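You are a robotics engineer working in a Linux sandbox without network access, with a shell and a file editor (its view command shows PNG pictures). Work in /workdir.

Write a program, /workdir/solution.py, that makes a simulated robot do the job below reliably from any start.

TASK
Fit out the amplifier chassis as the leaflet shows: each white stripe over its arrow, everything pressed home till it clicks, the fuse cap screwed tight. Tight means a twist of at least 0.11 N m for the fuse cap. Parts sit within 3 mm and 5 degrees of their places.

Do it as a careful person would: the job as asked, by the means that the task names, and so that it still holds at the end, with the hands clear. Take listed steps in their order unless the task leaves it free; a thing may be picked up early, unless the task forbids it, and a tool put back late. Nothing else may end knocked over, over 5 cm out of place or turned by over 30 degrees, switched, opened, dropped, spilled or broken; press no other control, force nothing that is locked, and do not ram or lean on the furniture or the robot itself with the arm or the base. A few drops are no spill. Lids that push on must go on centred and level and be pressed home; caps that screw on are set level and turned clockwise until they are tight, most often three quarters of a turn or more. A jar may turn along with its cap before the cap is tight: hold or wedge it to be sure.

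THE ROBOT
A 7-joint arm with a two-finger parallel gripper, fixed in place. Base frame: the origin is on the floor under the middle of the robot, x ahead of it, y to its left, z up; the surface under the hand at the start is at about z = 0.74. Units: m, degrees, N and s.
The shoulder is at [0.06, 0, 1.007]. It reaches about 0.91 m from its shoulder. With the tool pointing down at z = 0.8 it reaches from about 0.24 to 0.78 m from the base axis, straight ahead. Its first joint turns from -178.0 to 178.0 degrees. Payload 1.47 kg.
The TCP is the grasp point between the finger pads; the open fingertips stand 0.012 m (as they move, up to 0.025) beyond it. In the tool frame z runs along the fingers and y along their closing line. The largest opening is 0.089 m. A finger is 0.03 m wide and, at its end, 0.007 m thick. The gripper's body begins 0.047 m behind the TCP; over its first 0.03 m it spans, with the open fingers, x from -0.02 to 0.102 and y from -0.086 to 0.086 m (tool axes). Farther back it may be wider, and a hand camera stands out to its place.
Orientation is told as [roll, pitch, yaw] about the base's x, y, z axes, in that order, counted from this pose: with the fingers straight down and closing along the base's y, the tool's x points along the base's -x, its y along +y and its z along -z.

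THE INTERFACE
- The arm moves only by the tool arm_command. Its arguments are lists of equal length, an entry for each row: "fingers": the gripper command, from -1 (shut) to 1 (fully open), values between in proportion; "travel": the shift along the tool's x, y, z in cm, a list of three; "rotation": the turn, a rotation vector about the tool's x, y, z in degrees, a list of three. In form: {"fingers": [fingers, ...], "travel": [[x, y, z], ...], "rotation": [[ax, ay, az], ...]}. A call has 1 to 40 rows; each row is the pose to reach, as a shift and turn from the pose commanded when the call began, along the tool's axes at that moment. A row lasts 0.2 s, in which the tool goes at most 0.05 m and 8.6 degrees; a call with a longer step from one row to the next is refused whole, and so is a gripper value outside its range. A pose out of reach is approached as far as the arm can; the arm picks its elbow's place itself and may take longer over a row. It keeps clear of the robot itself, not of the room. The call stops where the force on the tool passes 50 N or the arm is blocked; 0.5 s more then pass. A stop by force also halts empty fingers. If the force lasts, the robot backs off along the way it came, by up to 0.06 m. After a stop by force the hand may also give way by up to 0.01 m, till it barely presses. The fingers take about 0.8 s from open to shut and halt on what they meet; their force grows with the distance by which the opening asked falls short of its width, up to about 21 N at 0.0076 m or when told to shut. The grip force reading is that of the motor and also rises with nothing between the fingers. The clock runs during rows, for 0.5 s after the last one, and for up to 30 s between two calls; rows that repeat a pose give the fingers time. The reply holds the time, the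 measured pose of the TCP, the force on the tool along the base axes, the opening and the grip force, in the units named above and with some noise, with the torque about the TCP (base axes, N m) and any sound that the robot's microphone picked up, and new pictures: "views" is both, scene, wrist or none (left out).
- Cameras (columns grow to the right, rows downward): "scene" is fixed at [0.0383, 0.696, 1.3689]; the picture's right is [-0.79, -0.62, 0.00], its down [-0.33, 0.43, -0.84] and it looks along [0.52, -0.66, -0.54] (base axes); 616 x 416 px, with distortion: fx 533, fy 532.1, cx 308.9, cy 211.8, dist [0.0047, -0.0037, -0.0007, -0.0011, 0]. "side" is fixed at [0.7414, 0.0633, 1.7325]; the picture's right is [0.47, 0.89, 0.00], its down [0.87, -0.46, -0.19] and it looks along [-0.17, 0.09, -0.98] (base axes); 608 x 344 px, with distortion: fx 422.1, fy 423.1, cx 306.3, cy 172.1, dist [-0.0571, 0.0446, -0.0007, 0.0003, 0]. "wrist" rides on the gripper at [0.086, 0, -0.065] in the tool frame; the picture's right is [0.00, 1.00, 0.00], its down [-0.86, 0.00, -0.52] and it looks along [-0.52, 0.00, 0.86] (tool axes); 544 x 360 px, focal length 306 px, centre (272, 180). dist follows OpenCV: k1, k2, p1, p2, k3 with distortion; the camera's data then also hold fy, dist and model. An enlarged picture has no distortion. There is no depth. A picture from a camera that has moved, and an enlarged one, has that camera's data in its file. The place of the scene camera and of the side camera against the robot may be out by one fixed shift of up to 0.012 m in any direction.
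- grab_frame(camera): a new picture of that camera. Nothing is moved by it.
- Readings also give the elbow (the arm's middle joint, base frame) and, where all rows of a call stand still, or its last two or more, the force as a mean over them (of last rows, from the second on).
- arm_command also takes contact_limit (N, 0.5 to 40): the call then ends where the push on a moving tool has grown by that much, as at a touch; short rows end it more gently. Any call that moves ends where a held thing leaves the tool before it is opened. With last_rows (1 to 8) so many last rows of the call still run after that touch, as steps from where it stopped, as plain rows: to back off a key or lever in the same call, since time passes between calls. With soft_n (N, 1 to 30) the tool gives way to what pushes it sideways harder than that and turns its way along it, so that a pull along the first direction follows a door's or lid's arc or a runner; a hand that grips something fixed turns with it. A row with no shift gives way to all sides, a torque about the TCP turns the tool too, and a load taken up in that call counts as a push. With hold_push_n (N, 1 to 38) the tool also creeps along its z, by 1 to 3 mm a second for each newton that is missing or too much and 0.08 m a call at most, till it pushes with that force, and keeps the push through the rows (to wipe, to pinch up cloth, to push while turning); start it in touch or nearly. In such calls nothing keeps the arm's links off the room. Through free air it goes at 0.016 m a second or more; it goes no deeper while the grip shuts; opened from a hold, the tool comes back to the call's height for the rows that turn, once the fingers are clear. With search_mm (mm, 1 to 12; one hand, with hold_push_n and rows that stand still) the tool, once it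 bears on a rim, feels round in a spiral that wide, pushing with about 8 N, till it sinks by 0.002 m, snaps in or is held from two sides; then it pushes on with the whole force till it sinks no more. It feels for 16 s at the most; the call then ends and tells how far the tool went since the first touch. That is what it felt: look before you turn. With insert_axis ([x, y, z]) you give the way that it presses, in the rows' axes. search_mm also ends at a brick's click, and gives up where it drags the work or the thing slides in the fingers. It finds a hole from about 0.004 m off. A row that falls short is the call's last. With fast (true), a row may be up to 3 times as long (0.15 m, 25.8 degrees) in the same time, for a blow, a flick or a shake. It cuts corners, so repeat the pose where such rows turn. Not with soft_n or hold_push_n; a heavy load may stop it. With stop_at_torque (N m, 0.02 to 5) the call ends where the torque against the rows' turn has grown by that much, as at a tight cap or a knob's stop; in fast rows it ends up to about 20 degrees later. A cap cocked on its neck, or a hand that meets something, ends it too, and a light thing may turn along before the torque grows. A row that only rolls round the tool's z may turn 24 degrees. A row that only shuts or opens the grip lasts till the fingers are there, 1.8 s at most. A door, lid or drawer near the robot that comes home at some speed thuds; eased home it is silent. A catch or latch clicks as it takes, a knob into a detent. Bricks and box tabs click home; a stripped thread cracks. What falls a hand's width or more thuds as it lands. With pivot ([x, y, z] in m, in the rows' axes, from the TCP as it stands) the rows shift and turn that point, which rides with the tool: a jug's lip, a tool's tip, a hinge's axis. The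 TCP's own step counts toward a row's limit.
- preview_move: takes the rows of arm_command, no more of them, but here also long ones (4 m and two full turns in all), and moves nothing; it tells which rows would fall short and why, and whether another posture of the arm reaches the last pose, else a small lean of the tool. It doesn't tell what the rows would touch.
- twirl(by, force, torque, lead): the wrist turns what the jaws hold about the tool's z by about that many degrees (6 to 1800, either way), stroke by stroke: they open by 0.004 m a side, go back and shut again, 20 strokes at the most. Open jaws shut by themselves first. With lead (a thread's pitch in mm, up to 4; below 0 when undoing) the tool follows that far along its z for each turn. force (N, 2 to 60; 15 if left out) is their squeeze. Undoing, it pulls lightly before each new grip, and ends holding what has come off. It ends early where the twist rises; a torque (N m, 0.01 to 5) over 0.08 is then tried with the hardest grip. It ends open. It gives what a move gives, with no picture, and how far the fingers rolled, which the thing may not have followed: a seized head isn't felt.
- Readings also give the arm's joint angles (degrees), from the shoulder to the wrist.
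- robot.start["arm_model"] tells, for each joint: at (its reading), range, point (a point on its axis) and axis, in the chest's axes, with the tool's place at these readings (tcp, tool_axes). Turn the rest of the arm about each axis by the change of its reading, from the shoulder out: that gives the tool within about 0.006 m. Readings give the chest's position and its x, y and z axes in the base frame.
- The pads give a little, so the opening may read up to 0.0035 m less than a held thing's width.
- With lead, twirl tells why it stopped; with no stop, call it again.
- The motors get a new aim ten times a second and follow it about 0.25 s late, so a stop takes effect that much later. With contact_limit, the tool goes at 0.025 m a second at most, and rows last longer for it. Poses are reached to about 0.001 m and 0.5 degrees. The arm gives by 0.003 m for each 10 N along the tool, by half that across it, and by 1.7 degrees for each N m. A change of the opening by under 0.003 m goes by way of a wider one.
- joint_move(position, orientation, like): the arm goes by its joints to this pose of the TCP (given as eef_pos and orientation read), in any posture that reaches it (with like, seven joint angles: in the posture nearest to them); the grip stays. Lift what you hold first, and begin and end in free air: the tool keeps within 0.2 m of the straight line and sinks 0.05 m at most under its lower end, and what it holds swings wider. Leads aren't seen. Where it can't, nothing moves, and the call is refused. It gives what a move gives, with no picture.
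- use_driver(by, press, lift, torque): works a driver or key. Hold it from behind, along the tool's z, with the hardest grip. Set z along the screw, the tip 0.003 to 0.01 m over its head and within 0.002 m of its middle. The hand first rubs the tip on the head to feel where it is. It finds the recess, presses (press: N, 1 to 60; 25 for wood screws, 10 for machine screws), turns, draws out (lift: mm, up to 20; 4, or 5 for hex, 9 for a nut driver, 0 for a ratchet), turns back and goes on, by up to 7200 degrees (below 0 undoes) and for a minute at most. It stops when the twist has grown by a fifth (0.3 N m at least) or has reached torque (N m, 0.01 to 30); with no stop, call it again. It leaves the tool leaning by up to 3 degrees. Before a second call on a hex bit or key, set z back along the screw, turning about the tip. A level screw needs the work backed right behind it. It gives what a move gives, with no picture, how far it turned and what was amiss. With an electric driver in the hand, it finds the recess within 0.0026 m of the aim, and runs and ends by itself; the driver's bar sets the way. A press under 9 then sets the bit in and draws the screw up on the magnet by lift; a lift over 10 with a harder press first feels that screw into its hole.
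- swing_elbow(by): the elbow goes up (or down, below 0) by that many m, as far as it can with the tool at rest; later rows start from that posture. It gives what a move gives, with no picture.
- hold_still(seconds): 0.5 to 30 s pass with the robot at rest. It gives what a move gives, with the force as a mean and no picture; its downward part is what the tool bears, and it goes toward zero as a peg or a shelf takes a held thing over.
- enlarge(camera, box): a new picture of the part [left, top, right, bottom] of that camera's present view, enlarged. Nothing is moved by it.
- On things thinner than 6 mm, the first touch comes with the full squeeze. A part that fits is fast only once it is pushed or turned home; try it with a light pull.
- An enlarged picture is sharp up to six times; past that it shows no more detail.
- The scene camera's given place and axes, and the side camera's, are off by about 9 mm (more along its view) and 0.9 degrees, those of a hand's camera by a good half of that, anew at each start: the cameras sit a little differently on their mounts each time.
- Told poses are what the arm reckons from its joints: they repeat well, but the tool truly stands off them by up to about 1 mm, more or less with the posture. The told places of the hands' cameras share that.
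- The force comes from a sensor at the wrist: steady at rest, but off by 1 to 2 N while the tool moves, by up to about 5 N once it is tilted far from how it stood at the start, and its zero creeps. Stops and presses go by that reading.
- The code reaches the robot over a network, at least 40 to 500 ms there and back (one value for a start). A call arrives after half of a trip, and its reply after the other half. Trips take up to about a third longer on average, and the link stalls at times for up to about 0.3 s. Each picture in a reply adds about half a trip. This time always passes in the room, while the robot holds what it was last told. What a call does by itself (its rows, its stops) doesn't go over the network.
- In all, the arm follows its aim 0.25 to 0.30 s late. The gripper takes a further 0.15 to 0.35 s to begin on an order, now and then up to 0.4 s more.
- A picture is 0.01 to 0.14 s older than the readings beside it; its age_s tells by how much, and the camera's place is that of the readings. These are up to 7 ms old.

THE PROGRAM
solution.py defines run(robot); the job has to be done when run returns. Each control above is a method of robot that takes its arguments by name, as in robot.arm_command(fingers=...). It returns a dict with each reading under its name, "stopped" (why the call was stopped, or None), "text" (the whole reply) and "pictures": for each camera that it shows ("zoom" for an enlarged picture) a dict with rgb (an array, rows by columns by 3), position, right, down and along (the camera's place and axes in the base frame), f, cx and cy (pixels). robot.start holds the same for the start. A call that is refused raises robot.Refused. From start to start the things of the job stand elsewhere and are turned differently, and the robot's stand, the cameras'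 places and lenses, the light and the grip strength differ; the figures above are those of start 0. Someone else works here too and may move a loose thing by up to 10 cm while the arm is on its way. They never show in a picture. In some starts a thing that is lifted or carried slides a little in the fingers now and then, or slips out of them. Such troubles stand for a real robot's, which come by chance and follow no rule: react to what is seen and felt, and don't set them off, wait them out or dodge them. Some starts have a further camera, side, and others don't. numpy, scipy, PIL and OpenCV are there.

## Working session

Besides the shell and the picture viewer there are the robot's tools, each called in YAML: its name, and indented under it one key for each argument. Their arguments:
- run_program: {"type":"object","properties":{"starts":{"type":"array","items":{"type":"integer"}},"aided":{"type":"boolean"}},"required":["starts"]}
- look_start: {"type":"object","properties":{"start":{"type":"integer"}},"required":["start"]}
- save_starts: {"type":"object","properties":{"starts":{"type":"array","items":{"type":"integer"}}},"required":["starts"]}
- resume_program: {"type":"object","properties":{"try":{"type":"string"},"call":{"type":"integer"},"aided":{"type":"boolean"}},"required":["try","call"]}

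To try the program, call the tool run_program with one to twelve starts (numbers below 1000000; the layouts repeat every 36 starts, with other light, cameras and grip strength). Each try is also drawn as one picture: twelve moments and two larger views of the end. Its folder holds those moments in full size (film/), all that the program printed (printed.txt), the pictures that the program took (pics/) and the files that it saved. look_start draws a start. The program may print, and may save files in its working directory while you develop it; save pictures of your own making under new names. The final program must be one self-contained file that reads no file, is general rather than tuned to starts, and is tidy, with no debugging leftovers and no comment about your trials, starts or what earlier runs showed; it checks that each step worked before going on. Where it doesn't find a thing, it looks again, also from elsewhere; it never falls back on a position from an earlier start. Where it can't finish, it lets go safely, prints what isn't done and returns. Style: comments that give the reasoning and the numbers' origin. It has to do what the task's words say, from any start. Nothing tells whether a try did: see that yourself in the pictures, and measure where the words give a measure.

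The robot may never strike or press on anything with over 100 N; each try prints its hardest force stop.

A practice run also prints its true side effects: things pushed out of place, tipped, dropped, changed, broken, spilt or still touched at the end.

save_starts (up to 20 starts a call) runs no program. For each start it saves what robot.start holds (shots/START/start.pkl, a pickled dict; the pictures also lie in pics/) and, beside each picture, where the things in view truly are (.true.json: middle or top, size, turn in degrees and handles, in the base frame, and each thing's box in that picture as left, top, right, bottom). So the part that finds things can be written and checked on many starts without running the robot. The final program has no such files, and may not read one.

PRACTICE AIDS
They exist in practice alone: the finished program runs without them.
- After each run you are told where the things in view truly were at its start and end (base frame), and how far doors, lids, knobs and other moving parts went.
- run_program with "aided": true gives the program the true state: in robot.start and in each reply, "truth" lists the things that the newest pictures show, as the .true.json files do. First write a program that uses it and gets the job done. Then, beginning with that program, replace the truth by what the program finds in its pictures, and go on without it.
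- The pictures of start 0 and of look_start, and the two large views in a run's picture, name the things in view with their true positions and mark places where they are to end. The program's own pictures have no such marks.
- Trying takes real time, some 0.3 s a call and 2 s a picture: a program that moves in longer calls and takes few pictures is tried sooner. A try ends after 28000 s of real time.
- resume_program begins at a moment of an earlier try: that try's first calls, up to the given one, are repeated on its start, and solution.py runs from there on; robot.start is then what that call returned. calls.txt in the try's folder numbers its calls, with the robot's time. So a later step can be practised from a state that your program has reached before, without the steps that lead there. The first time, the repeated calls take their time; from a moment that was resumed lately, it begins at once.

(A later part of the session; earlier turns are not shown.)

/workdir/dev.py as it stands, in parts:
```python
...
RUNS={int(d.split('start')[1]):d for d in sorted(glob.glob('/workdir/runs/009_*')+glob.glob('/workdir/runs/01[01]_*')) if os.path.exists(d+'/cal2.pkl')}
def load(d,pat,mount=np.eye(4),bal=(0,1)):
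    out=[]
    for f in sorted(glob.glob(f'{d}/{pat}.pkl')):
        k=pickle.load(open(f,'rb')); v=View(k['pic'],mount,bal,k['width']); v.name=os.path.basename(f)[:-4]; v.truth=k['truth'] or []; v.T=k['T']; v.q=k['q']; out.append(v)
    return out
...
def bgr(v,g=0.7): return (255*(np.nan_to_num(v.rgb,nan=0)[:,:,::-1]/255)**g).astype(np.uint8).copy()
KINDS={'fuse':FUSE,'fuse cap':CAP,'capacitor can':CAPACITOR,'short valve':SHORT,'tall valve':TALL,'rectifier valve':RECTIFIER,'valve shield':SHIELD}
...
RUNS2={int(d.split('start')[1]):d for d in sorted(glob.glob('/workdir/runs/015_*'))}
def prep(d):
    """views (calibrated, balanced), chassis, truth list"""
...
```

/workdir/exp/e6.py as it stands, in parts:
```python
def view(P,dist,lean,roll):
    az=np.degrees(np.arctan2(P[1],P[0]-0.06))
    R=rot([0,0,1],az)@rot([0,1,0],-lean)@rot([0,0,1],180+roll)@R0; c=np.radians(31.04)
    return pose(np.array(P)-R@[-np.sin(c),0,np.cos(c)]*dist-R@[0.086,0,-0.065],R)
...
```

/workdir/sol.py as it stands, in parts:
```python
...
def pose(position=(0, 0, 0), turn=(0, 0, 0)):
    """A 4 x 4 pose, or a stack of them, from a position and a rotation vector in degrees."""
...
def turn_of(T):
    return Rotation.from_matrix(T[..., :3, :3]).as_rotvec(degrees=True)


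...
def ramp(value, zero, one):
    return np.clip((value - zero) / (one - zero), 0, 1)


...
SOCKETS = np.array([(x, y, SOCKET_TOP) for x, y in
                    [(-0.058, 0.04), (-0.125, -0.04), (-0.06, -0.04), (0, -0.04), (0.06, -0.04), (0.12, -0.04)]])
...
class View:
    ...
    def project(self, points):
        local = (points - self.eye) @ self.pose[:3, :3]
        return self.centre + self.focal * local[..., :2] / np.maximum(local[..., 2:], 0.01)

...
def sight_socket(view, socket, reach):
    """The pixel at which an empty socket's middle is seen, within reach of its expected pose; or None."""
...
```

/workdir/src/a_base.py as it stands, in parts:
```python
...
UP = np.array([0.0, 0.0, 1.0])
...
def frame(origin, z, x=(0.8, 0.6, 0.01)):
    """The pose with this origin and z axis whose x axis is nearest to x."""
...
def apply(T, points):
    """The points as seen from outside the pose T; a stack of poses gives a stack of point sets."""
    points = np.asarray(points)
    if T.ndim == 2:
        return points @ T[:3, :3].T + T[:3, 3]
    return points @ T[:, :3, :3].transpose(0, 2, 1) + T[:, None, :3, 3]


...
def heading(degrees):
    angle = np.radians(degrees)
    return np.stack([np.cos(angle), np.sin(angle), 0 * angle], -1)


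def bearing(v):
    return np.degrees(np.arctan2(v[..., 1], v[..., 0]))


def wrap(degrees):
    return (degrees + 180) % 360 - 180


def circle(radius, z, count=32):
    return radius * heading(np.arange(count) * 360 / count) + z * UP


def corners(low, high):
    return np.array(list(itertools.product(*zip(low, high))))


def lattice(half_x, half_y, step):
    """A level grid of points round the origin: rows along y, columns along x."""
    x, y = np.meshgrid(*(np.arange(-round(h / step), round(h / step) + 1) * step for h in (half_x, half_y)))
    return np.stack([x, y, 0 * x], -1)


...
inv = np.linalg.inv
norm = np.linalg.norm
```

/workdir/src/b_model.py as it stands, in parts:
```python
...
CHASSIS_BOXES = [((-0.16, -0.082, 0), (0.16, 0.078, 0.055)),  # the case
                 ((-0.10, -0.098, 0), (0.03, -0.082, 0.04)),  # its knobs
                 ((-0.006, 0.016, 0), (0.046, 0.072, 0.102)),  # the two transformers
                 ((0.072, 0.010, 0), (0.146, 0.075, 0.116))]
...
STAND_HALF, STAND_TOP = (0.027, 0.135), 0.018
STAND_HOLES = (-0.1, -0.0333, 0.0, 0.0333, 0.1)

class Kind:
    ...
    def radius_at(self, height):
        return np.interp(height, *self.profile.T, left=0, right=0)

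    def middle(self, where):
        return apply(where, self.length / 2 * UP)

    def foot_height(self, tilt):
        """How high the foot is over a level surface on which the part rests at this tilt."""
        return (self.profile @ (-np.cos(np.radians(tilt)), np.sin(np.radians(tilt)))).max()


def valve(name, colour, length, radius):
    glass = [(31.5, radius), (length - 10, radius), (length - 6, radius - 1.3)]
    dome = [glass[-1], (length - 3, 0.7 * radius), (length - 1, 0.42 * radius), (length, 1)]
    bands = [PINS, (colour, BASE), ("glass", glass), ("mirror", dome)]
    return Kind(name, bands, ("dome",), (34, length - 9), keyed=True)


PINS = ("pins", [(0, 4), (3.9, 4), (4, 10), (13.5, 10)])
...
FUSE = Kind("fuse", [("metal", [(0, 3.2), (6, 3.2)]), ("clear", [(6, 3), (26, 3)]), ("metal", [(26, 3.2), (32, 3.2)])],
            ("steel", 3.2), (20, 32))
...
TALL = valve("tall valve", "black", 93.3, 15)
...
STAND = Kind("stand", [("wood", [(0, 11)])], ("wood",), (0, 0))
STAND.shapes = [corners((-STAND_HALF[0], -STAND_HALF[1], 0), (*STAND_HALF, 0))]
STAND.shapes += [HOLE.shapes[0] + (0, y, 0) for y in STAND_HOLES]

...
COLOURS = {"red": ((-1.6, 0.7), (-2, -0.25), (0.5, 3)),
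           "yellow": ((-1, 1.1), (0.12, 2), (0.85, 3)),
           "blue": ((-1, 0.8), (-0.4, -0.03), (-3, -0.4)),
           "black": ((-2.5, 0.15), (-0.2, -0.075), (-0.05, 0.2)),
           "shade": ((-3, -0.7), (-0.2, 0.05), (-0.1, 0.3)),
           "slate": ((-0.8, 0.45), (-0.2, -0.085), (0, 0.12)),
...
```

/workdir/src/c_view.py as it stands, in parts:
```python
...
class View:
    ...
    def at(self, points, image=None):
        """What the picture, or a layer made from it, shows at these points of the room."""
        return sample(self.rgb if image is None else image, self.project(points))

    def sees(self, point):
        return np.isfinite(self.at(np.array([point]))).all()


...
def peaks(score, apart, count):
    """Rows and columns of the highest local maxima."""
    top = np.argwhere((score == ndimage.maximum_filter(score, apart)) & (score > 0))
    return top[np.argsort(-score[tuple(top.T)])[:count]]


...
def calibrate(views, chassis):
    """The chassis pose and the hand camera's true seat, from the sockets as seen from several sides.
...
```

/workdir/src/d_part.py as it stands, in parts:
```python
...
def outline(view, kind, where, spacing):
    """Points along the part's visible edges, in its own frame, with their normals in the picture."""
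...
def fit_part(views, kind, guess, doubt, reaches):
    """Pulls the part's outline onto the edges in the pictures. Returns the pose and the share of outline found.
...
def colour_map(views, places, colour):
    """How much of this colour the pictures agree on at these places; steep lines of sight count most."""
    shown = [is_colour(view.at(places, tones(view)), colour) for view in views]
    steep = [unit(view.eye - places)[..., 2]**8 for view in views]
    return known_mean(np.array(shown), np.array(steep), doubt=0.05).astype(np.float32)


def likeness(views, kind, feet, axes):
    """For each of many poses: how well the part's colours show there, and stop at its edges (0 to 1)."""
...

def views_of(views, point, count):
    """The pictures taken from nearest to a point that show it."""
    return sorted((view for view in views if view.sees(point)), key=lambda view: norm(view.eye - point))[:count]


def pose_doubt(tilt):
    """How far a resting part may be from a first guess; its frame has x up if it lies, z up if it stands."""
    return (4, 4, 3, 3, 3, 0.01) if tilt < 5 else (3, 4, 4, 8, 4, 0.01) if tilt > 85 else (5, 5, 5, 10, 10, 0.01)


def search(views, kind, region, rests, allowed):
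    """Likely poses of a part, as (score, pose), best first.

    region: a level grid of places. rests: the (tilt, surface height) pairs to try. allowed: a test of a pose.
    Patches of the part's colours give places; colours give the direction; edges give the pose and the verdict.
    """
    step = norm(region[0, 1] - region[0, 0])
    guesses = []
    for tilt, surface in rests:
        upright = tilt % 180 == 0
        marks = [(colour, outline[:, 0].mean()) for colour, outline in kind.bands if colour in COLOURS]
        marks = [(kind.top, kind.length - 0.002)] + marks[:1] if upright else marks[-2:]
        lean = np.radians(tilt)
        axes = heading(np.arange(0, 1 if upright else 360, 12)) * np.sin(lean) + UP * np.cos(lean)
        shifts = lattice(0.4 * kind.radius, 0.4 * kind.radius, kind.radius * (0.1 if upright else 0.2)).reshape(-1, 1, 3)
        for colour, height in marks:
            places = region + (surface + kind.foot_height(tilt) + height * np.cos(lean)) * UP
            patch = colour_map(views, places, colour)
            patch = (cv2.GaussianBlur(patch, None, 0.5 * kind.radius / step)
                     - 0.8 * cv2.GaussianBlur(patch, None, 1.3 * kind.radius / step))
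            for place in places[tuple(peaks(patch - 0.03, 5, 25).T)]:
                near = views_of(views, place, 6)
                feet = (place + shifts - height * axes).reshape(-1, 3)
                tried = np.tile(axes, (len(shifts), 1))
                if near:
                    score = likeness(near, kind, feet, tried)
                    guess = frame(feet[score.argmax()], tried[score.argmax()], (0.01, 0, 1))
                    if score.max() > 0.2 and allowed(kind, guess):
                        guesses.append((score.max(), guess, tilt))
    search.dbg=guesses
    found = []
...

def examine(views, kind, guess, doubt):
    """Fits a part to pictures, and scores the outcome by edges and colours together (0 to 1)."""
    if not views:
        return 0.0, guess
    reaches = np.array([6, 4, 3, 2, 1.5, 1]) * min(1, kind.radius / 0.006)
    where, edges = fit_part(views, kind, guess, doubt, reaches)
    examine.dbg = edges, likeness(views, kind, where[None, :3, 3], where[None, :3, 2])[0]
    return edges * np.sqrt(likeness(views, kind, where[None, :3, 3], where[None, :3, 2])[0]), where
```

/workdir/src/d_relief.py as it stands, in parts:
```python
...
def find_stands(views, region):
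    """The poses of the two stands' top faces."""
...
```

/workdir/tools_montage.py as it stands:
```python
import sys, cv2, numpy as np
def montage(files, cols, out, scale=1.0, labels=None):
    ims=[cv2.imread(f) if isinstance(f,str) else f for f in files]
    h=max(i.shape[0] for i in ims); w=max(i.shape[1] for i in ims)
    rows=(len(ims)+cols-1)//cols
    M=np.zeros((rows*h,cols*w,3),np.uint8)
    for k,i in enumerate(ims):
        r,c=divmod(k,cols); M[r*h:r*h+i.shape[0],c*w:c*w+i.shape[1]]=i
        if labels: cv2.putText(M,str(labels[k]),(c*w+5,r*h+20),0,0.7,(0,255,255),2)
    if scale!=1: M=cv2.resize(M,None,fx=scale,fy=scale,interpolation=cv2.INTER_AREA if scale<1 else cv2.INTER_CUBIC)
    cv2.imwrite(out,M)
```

View /workdir/tmp/a.png

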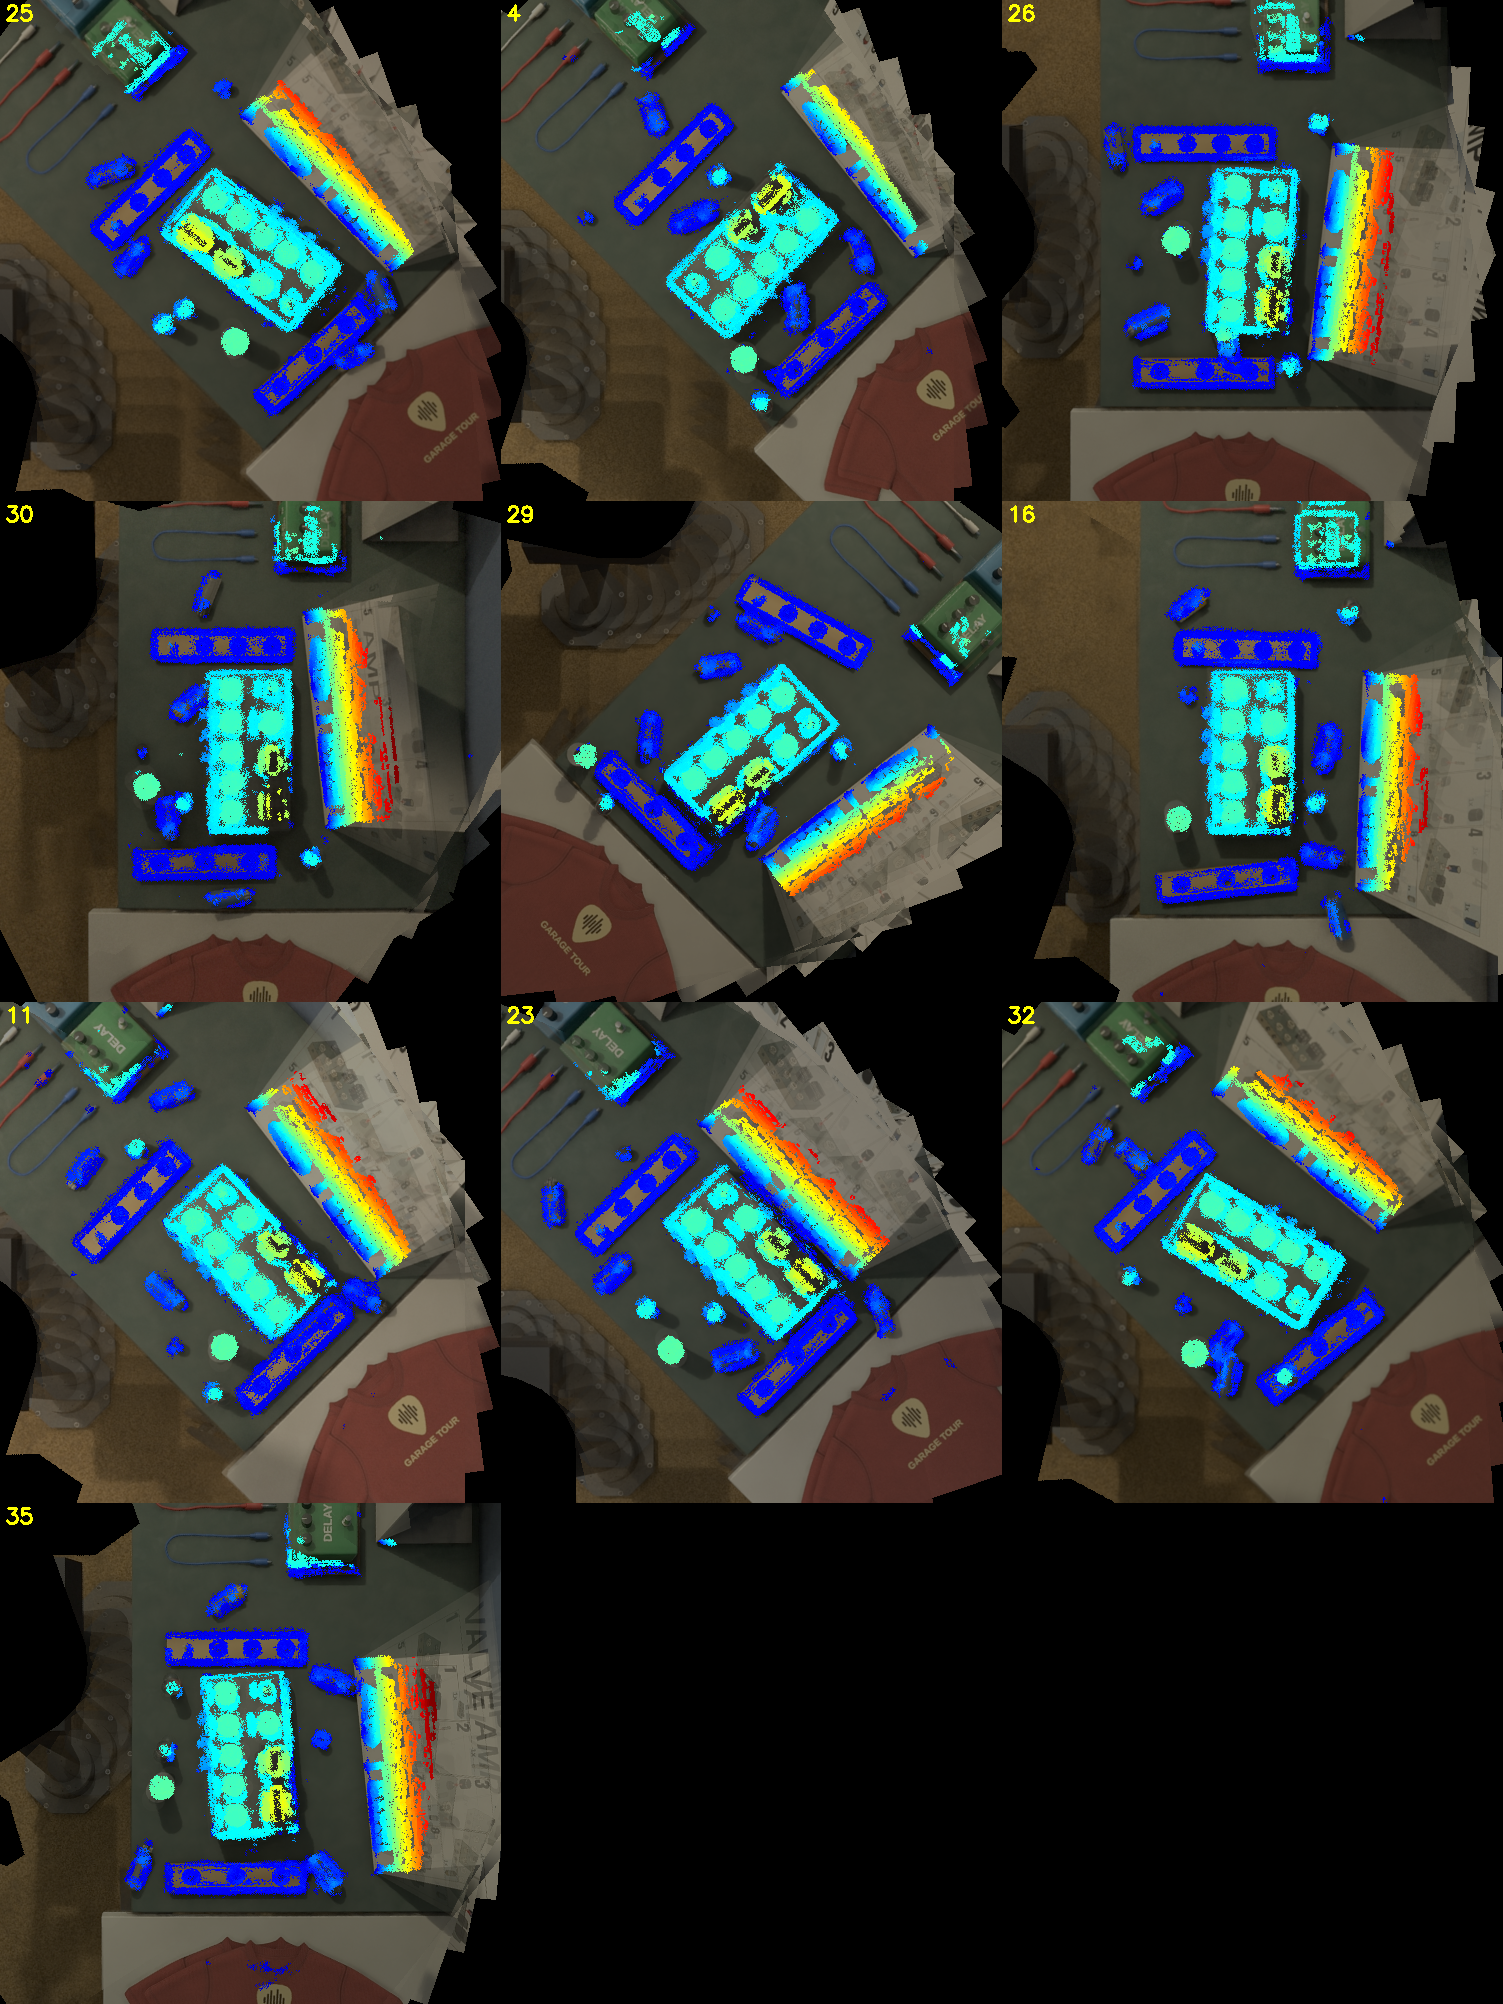

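```bash
cd /workdir && python - <<'E'
import re
p='src/b_model.py'; s=open(p).read()
s=s.replace('''    def middle(self, where):
        return apply(where, self.length / 2 * UP)
''','''    def middle(self, where):
        return apply(where, self.length / 2 * UP)

    def distance(self, where, points):
        """How far points are outside the cylinder round the part."""
        local = apply(inv(where), points)
        sideways, along = norm(local[..., :2], axis=-1) - self.radius, abs(local[..., 2] - self.length / 2) - self.length / 2
        return np.hypot(np.maximum(sideways, 0), np.maximum(along, 0))

    def skin(self, step):
        """Points about this far apart all over the part, ends included."""
        rings = [(z, self.radius_at(z)) for z in np.linspace(0, self.length, int(self.length / step) + 2)]
        rings += [(z, r) for z, end in self.profile[[0, -1]] for r in np.arange(0, end, step)]
        return np.vstack([circle(r, z, int(2 * np.pi * r / step) + 2) for z, r in rings])
''')
s=s.replace('''STAND.shapes = [corners((-STAND_HALF[0], -STAND_HALF[1], 0), (*STAND_HALF, 0))]
''','''STAND.shapes = [corners(*STAND_BOX), corners(*STAND_BOX) * (1, 1, 0)]
''')
s=s.replace('''STAND_HOLES = (''','''STAND_BOX = ((-STAND_HALF[0], -STAND_HALF[1], -STAND_TOP), (*STAND_HALF, 0))
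STAND_HOLES = (''')
open(p,'w').write(s)
p='src/a_base.py'; s=open(p).read()
s=s.replace('''def lattice(''','''def box_skin(box, step):
    """Points at most this far apart on all faces of a box, given by its low and high corner."""
    sides = [np.linspace(low, high, int((high - low) / step) + 2) for low, high in zip(*box)]
    points = np.stack(np.meshgrid(*sides), -1).reshape(-1, 3)
    return points[((points == box[0]) | (points == box[1])).any(1)]


def box_distance(where, box, points):
    local = apply(inv(where), points)
    return norm(local - np.clip(local, *box), axis=-1)


def lattice(''')
s=s.replace('''def wrap(''','''def tilt_of(T):
    """The angle between a pose's z axis and straight up."""
    return np.degrees(np.arccos(np.clip(T[..., 2, 2], -1, 1)))


def wrap(''')
open(p,'w').write(s)
p='src/d_part.py'; s=open(p).read()
i=s.index('def views_of('); j=s.index('def examine(')
s=s[:i]+'''def views_of(views, point, count):
    """Pictures that show a point from nearby and from sides as different as may be."""
    near = sorted((view for view in views if view.sees(point)), key=lambda view: norm(view.eye - point))[:2 * count]
    picked = near[:1]
    while len(picked) < min(count, len(near)):
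        picked.append(max(near, key=lambda view: min(norm(view.eye - other.eye) for other in picked)))
    return picked


def pose_doubt(tilt):
    """How far a resting part may be from a first guess; its frame has x up if it lies, z up if it stands."""
    return (4, 4, 3, 3, 3, 0.01) if tilt < 5 else (3, 4, 4, 12, 4, 0.01) if abs(tilt - 90) < 5 else (6, 6, 6, 12, 12, 0.01)


def search(views, kind, region, rests, allowed):
    """Likely poses of a part, as (score, pose).

    region: a level grid of places. rests: the (tilt, surface height) pairs to try. allowed: a test of a point.
    Patches of the part's colours give places; colours give the direction; edges give the pose and the verdict.
    """
    step = norm(region[0, 1] - region[0, 0])
    guesses = []
    for tilt, surface in rests:
        upright = tilt % 180 == 0
        marks = [(colour, outline[:, 0].mean()) for colour, outline in kind.bands if colour in COLOURS]
        marks = [(kind.top, kind.length - 0.002)] + marks[:1] if upright else marks[-2:]
        lean = np.radians(tilt)
        axes = heading(np.arange(0, 1 if upright else 360, 12)) * np.sin(lean) + UP * np.cos(lean)
        shifts = lattice(0.4 * kind.radius, 0.4 * kind.radius, kind.radius * (0.1 if upright else 0.2)).reshape(-1, 1, 3)
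        for colour, height in marks:
            places = region + (surface + kind.foot_height(tilt) + height * np.cos(lean)) * UP
            patch = colour_map(views, places, colour)
            patch = (cv2.GaussianBlur(patch, None, 0.5 * kind.radius / step)
                     - 0.8 * cv2.GaussianBlur(patch, None, 1.3 * kind.radius / step))
            for place in list(filter(allowed, places[tuple(peaks(patch - 0.02, 5, 300).T)]))[:25]:
                near = views_of(views, place, 6)
                feet = (place + shifts - height * axes).reshape(-1, 3)
                tried = np.tile(axes, (len(shifts), 1))
                if near:
                    score = likeness(near, kind, feet, tried)
                    guesses.append((score.max(), frame(feet[score.argmax()], tried[score.argmax()], (0.01, 0, 1)), tilt))
    found = []
    for score, guess, tilt in sorted(guesses, key=lambda entry: -entry[0]):
        if score > 0.2 and len(found) < 20 and all(norm(guess[:3, 3] - where[:3, 3]) > 0.003 for _, where in found):
            near = views_of(views, kind.middle(guess), 6)
            # A second round lets a fit that has started off badly go on from where it got to.
            found.append(examine(near, kind, examine(near, kind, guess, pose_doubt(tilt))[1], pose_doubt(tilt)))
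    return found


'''+s[j:]
s=s.replace("    examine.dbg = edges, likeness(views, kind, where[None, :3, 3], where[None, :3, 2])[0]\n","")
open(p,'w').write(s)
p='src/c_view.py'; s=open(p).read()
s=re.sub(r"    calibrate.dbg.*\n","",s); open(p,'w').write(s)
p='src/d_relief.py'; s=open(p).read()
s=re.sub(r"    find_stands.dbg.*\n","",s); open(p,'w').write(s)
E
cat > t_s2.py <<'E'
from dev import *
def one(s):
    V,ch,T=prep(RUNS2[s]); P=pickle.load(open('tmp/rel%d.pkl'%s,'rb')); t0=time.time()
    region=lattice(.48,.48,.004)+np.r_[ch[:2,3],0]; S=find_stands(V,region); out='%d'%s
    for w in S:
        g=min((t for t in T if t['name']=='valve stand'),key=lambda t:norm(w[:2,3]-t['centre'][:2]))
        out+=' %s'%(((w[:3,3]-g['centre']-.009*UP)*1e3).round(1))
    for b in CHASSIS_BOXES+[((-.14,-.06,0),(.14,.06,.076))]: P=P[box_distance(ch,b,P)>.008]
    for w in S: P=P[box_distance(w,STAND_BOX,P)>.007]
    tree=KDTree(P)
    def allowed(p): return tree.query(p,[10])[0][0]<.028
    for name,k in KINDS.items():
        if k is FUSE: continue
        rests=[(0,.741)]+([(90,.74)] if k.keyed else [])
        if s==26 and k is TALL: rests+=[(t,.742) for t in (30,50,70,110)]
        R=search(V,k,region,rests,allowed)
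        G=[t for t in T if t['name']==name]
        def ok(P,g): return norm(k.middle(P)-g['centre'])<.005 and abs(tilt_of(P)-g['tilt'])<6 and (g['tilt']<10 or abs((bearing(P[:3,2])-g['yaw'])%180-90)<6)
        best=[max([sc for sc,P in R if ok(P,g)]+[0]) for g in G]
        f=max([sc for sc,P in R if all(norm(k.middle(P)-g['centre'])>.03 for g in G)]+[0])
        n=max([sc for sc,P in R if not any(ok(P,g) for g in G) and any(norm(k.middle(P)-g['centre'])<=.03 for g in G)]+[0])
        out+=' | %s %s f%02d n%02d%s'%(name[:5],'/'.join('%02d'%(100*b) for b in best),100*f,100*n,'!!' if min(best)<max(f+.08,n) else '')
    return out+' %.0fs'%(time.time()-t0)
if __name__=='__main__':
    cv2.setNumThreads(1)
    from multiprocessing import Pool
    with Pool(2) as p:
        for o in p.imap(one,[int(a) for a in sys.argv[1:]] or sorted(RUNS2)): print(o,flush=True)
E
OMP_NUM_THREADS=1 python t_s2.py
```

```text
4 [-0.4  0.3  0.1] [ 0.1  1.3 -0.6] | fuse  60 f29 n21 | capac 67 f12 n55 | short 70/65 f14 n16 | tall  64/64 f27 n53 | recti 64 f29 n23 | valve 70 f15 n00 22s
11 [ 0.6 -0.8  1.9] [ 0.2 -1.3  0.3] | fuse  56 f27 n00 | capac 72 f17 n56 | short 72/68 f21 n13 | tall  57/56 f26 n43 | recti 70 f26 n00 | valve 69 f14 n00 22s
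16 [ 0.4 -1.   0.5] [ 0.8 -2.1  0.8] | fuse  56 f29 n19 | capac 74 f17 n46 | short 59/64 f08 n17 | tall  64/58 f23 n40 | recti 62 f24 n00 | valve 61 f28 n00 21s
23 [ 0.4 -1.   0.7] [ 0.4 -0.6  0.5] | fuse  58 f30 n13 | capac 61 f11 n52 | short 66/68 f12 n12 | tall  47/28 f27 n35!! | recti 57 f23 n12 | valve 65 f13 n00 20s
25 [-0.3  3.1  0.5] [-1.1  1.3  2. ] | fuse  50 f29 n18 | capac 56 f11 n48 | short 65/64 f11 n34 | tall  52/50 f28 n36 | recti 64 f25 n14 | valve 68 f24 n00 20s
26 [-0.8 -1.   0.1] [-0.6 -0.4 -0.3] | fuse  63 f32 n17 | capac 58 f12 n52 | short 67/67 f18 n16 | tall  55/00 f21 n48!! | recti 58 f30 n00 | valve 66 f15 n00 27s
29 [-1.4 -1.7  0.1] [-1.1 -0.7 -0.3] | fuse  54 f31 n16 | capac 52 f10 n37 | short 70/68 f08 n20 | tall  66/71 f33 n47 | recti 74 f25 n12 | valve 66 f14 n00 20s
30 [-0.2  0.9 -0.4] [ 0.   0.3 -1.4] | fuse  53 f37 n00 | capac 69 f16 n62 | short 68/63 f22 n21 | tall  54/00 f23 n37!! | recti 50 f29 n00 | valve 74 f33 n00 20s
32 [0.8 0.6 2.3] [-0.4  0.3  1.5] | fuse  00 f27 n53!! | capac 56 f18 n52 | short 41/55 f00 n42!! | tall  48/46 f29 n36 | recti 56 f25 n08 | valve 64 f23 n00 22s
35 [ 0.6 -0.   0.5] [1.6 0.3 0.6] | fuse  72 f32 n18 | capac 78 f23 n58 | short 70/72 f08 n15 | tall  72/81 f32 n57 | recti 86 f29 n12 | valve 66 f20 n00 20s
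```

```bash
cd /workdir && ./px <<'E'
from dev import *
for s in (32,25,11,23,30,35):
    d=RUNS2[s]; V,ch,T=prep(d); X=inv(V[0].told)@V[0].pose; C=load(d,'cal?',X)
    t=[t for t in T if t['name']=='amplifier chassis'][0]
    G=pose(np.r_[t['centre'][:2],.74],t['yaw']*UP)@pose((0,.009,0)); e=inv(G)@ch
    o=[]
    for v in V[7:14]+C:
        E=[]
        for k in SOCKETS:
            p=sight_socket(v,ch@pose(k),.004)
            if p is not None: E.append((v.project(apply(ch,k))-p)/v.focal*norm(v.eye-apply(ch,k))*1e3)
        o.append('%d:%s'%(len(E),np.mean(E,0).round(1) if E else ''))
    print(s,(e[:3,3]*1e3).round(1),'X',(X[:3,3]*1e3).round(1),turn_of(X).round(2),' '.join(o))
V,ch,T=prep(RUNS2[32]); print([(t['name'],t['centre'],t['tilt']) for t in T if t['name'] in('fuse cap','short valve')])
im=[]
for s,name,i in ((32,'fuse cap',0),(32,'short valve',0),(23,'tall valve',1),(30,'tall valve',1),(30,'tall valve',0),(26,'tall valve',1),(26,'tall valve',0)):
    V,ch,T=prep(RUNS2[s]); t=sorted([t for t in T if t['name']==name],key=lambda t:t['centre'][0])[i]; c=np.array(t['centre'])
    for v in views_of(V,c,6):
        u=v.project(c); im.append(cv2.resize(cv2.getRectSubPix(bgr(v),(90,90),tuple(u.astype(float))),None,fx=2.2,fy=2.2,interpolation=cv2.INTER_CUBIC))
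    im+=[im[-1]*0]*(-len(im)%6)
montage(im,6,'tmp/a.png')
E
```

```text
32 [-0.1 -0.1  1. ] X [ 3.4 -1.5  5.9] [ 0.17 -0.59  0.18] 3:[-0.3  0. ] 6:[-0.6  0. ] 6:[0.1 0.1] 6:[-0.5 -0. ] 6:[0.3 0. ] 6:[-1.1  0.4] 3:[ 0.1 -0. ] 6:[-0.2  0.3] 6:[ 0.  -0.2] 4:[-0.5 -0.7]
25 [ 2.4 -1.4  0.6] X [ 3.9  0.1 -8.8] [ 0.52  0.19 -0.41] 2:[ 0.  -0.5] 6:[-0.1  0.1] 5:[-0.1  0.1] 6:[0.1 0. ] 6:[-0.3  0.1] 5:[0.1 0. ] 3:[ 0.2 -0.3] 6:[ 0.1 -0.3] 6:[ 0.  -0.2] 5:[0.6 0.3]
11 [ 1.6 -0.8  0.8] X [-0.9 -3.7  2.6] [-0.05  0.14  0.06] 3:[-0.1 -0.4] 5:[-0.  -0.4] 6:[-0.1 -0.1] 6:[-0.1  0. ] 5:[-0.4  0.2] 4:[-0.2  0.2] 5:[-0.6  0.2] 5:[-0.1  0. ] 6:[-0.2 -0. ] 6:[-0.2 -0.1]
23 [ 0.7 -0.4  0.8] X [-1.7  0.4  6.9] [ 0.49 -0.37  0.25] 4:[ 0.3 -0.2] 5:[-0.2 -0. ] 6:[-0.  -0.1] 6:[0.1 0.1] 6:[-0.1 -0. ] 6:[-0.  0.] 3:[-0.5  0.1] 5:[-0.   0.1] 6:[ 0.  -0.1] 6:[-0.2  0.1]
30 [-0.3 -0.  -0.8] X [-5.4  7.3  8.5] [-0.26 -0.47  0.44] 0: 3:[-0.2  0. ] 6:[-0.  -0.1] 6:[-0.  0.] 4:[ 0.  -0.1] 2:[-0.2 -0.2] 1:[0.  0.1] 5:[-0.3  0.3] 6:[0.2 0. ] 6:[-0.1 -0.3]
35 [0.6 0.9 1.2] X [-0.2  0.6  2.3] [-0.09 -0.11 -0.24] 1:[0.1 0.2] 4:[-0.2 -0. ] 4:[-0.1  0.4] 6:[ 0.1 -0. ] 4:[ 0.1 -0.2] 3:[-0.3 -0.3] 1:[0.2 0.1] 5:[-0.   0.1] 6:[-0. -0.] 6:[-0.1 -0. ]
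[('short valve', [0.668, 0.011, 0.78], 0), ('short valve', [0.353, 0.209, 0.776], 0), ('fuse cap', [0.463, 0.153, 0.752], 0)]
```

View /workdir/tmp/a.png

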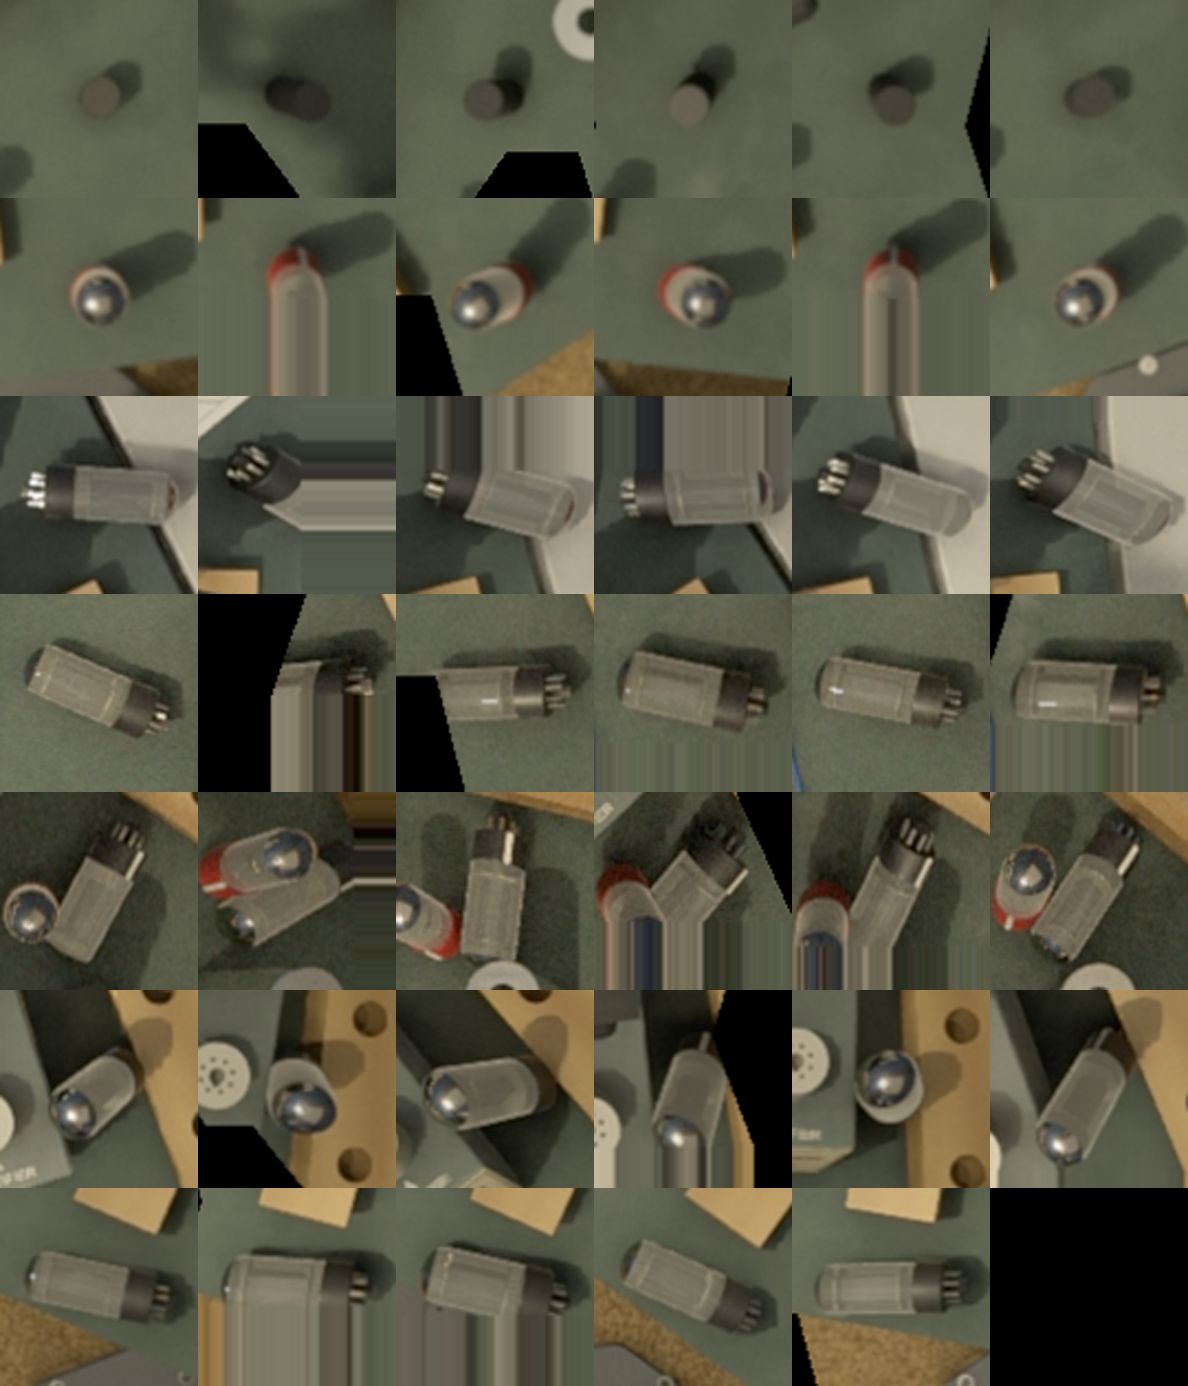

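```bash
cd /workdir && python - <<'E'
p='src/c_view.py'; s=open(p).read()
s=s.replace('''    def sees(self, point):
        return np.isfinite(self.at(np.array([point]))).all()
''','''    def sees(self, point, margin=0.0):
        return np.isfinite(self.at(point + circle(margin, 0, 6))).all()
''')
open(p,'w').write(s)
p='src/d_part.py'; s=open(p).read()
s=s.replace('''    near = sorted((view for view in views if view.sees(point)), key=lambda view: norm(view.eye - point))[:2 * count]
''','''    near = [view for view in views if view.sees(point, 0.035)] or [view for view in views if view.sees(point)]
    near = sorted(near, key=lambda view: norm(view.eye - point))[:2 * count]
''')
s+='''

def read_stripe(view, kind, where):
    """The angle about the part's axis at which its stripe shows, and how clearly (0 for not at all)."""
    # Centring the part on its outline in this very picture keeps the camera's errors out of the angle.
    where, _ = fit_part([view], kind, where, (1, 1, 0.5, 0.5, 0.5, 0.01), (1.5, 1))
    eye = apply(inv(where), view.eye) - 0.022 * UP
    # The stripe is 3 mm (10 degrees) wide and stands 0.8 mm proud of the 16 mm base; it is read at half that height.
    angles = bearing(eye) + np.arange(-80, 80.1, 0.5)
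    places = 0.0164 * heading(angles) + np.multiply.outer(np.linspace(0.016, 0.028, 9), UP)[:, None]
    white = np.log(view.at(apply(where, places)).min(-1) + 10)
    white = np.median(ndimage.uniform_filter1d(np.nan_to_num(white, nan=9), 5), 0)
    # Unlike a highlight, it has a sharp edge on both sides.
    rise, fall = white[16:-16] - white[:-32], white[16:-16] - white[32:]
    ridge = np.minimum(rise, fall) * (white[16:-16] < 6)
    middle = ridge.argmax()
    around = slice(middle, middle + 33)
    level = np.clip((white[around] - max(white[middle], white[middle + 32])) / max(ridge[middle], 0.01), 0.3, 0.7) - 0.3
    angle = (angles[around] * level).sum() / (level.sum() + 1e-9)
    return angle, ridge[middle] * ramp(norm(eye[:2]) / norm(eye), 0.1, 0.3)
'''
open(p,'w').write(s)
E
cat > t_str.py <<'E'
from dev import *
cal=pickle.load(open('tmp/cal.pkl','rb')); GT=pickle.load(open('tmp/gt.pkl','rb')); M=pickle.load(open('tmp/mat.pkl','rb')); R=[]; im=[]
for s,d in sorted(RUNS.items()):
    ch,X=cal[s]; Pv=load(d,'p*',X,M[s])
    for n,P,t in GT[s]:
        k=KINDS[n]
        if not k.keyed or t['tilt']>5: continue
        for v in Pv:
            if v.sees(k.middle(P),.02):
                a,c=read_stripe(v,k,P); true=bearing(inv(P)[:3,:3]@heading(t['yaw']-90)); e=apply(inv(P),v.eye)
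                R.append((n[:5],s,c,wrap(a-true),wrap(true-bearing(e)),np.degrees(np.arctan2(e[2],norm(e[:2])))))
vis=[r for r in R if abs(r[4])<65]; print(len(R))
print('visible:',' ; '.join('%s %d c%.2f e%.1f az%d el%d'%r for r in sorted(vis,key=lambda r:r[2])))
print('false:',' ; '.join('%s %d c%.2f e%.1f az%d el%d'%r for r in sorted([r for r in R if abs(r[3])>6],key=lambda r:-r[2])[:8]))
E
python t_str.py; OMP_NUM_THREADS=1 python t_s2.py 23 26 30 32
```

```text
119
visible: short 6 c0.00 e0.9 az21 el86 ; short 12 c0.00 e-0.3 az-12 el87 ; short 13 c0.00 e-0.3 az25 el89 ; short 15 c0.00 e1.0 az51 el89 ; short 16 c0.00 e-1.2 az-59 el89 ; short 19 c0.00 e-0.2 az-34 el89 ; short 25 c0.00 e-0.8 az2 el89 ; short 26 c0.00 e-2.0 az-46 el86 ; short 28 c0.00 e-2.2 az-46 el89 ; short 30 c0.00 e-0.9 az-3 el88 ; short 31 c0.00 e-0.2 az-29 el89 ; short 31 c0.00 e-0.5 az-54 el89 ; short 36 c0.00 e1.4 az14 el88 ; short 14 c0.26 e2.3 az60 el67 ; short 25 c0.30 e1.8 az-53 el67 ; short 12 c0.34 e-1.6 az59 el64 ; short 27 c0.38 e0.4 az-17 el79 ; short 15 c0.42 e0.9 az59 el67 ; short 2 c0.57 e-1.2 az-59 el66 ; short 12 c0.71 e0.6 az-23 el74 ; short 23 c0.80 e0.7 az36 el67 ; short 21 c0.88 e0.3 az44 el52 ; short 21 c1.01 e-0.4 az35 el67 ; short 25 c1.02 e-0.9 az14 el67 ; short 16 c1.04 e-0.8 az-41 el64 ; short 22 c1.04 e-0.1 az-23 el66 ; short 21 c1.08 e-0.1 az17 el67 ; short 27 c1.09 e0.6 az-28 el66 ; short 24 c1.13 e-0.0 az-44 el67 ; short 12 c1.13 e1.1 az-13 el66 ; short 16 c1.19 e-0.1 az-24 el67 ; short 22 c1.22 e0.4 az21 el66 ; short 14 c1.33 e-0.1 az6 el68 ; short 2 c1.36 e0.1 az-28 el57 ; short 20 c1.46 e0.3 az14 el67 ; short 6 c1.47 e0.1 az-23 el63 ; short 20 c1.47 e-0.4 az-21 el67 ; short 17 c1.60 e-0.2 az0 el66
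false: short 31 c0.33 e-115.3 az-179 el67 ; short 24 c0.32 e-16.8 az81 el65 ; short 13 c0.32 e123.0 az170 el67 ; short 31 c0.31 e-13.5 az75 el67 ; short 23 c0.29 e111.0 az-178 el67 ; short 13 c0.25 e168.7 az127 el69 ; short 30 c0.24 e136.9 az157 el64 ; short 29 c0.24 e-85.5 az149 el67
23 [ 0.4 -1.1  1.1] [ 0.5 -0.6  0.6] | fuse  00 f31 n60!! | capac 60 f10 n55 | short 66/70 f05 n36 | tall  47/51 f27 n31 | recti 58 f23 n12 | valve 71 f12 n00 20s
26 [-0.8 -0.9  0.1] [-0.8 -0.5 -0. ] | fuse  64 f38 n22 | capac 61 f13 n55 | short 70/67 f15 n18 | tall  52/00 f21 n46!! | recti 58 f27 n00 | valve 67 f18 n00 25s
30 [-0.1  0.9 -0.1] [ 0.1  0.3 -1. ] | fuse  56 f43 n00 | capac 70 f16 n61 | short 66/64 f18 n25 | tall  58/48 f24 n36 | recti 56 f27 n00 | valve 74 f34 n00 20s
32 [0.8 0.6 2.3] [-0.1  0.1  1.4] | fuse  51 f28 n15 | capac 56 f17 n52 | short 45/60 f00 n10 | tall  48/46 f24 n35 | recti 56 f39 n00 | valve 64 f23 n00 19s
```

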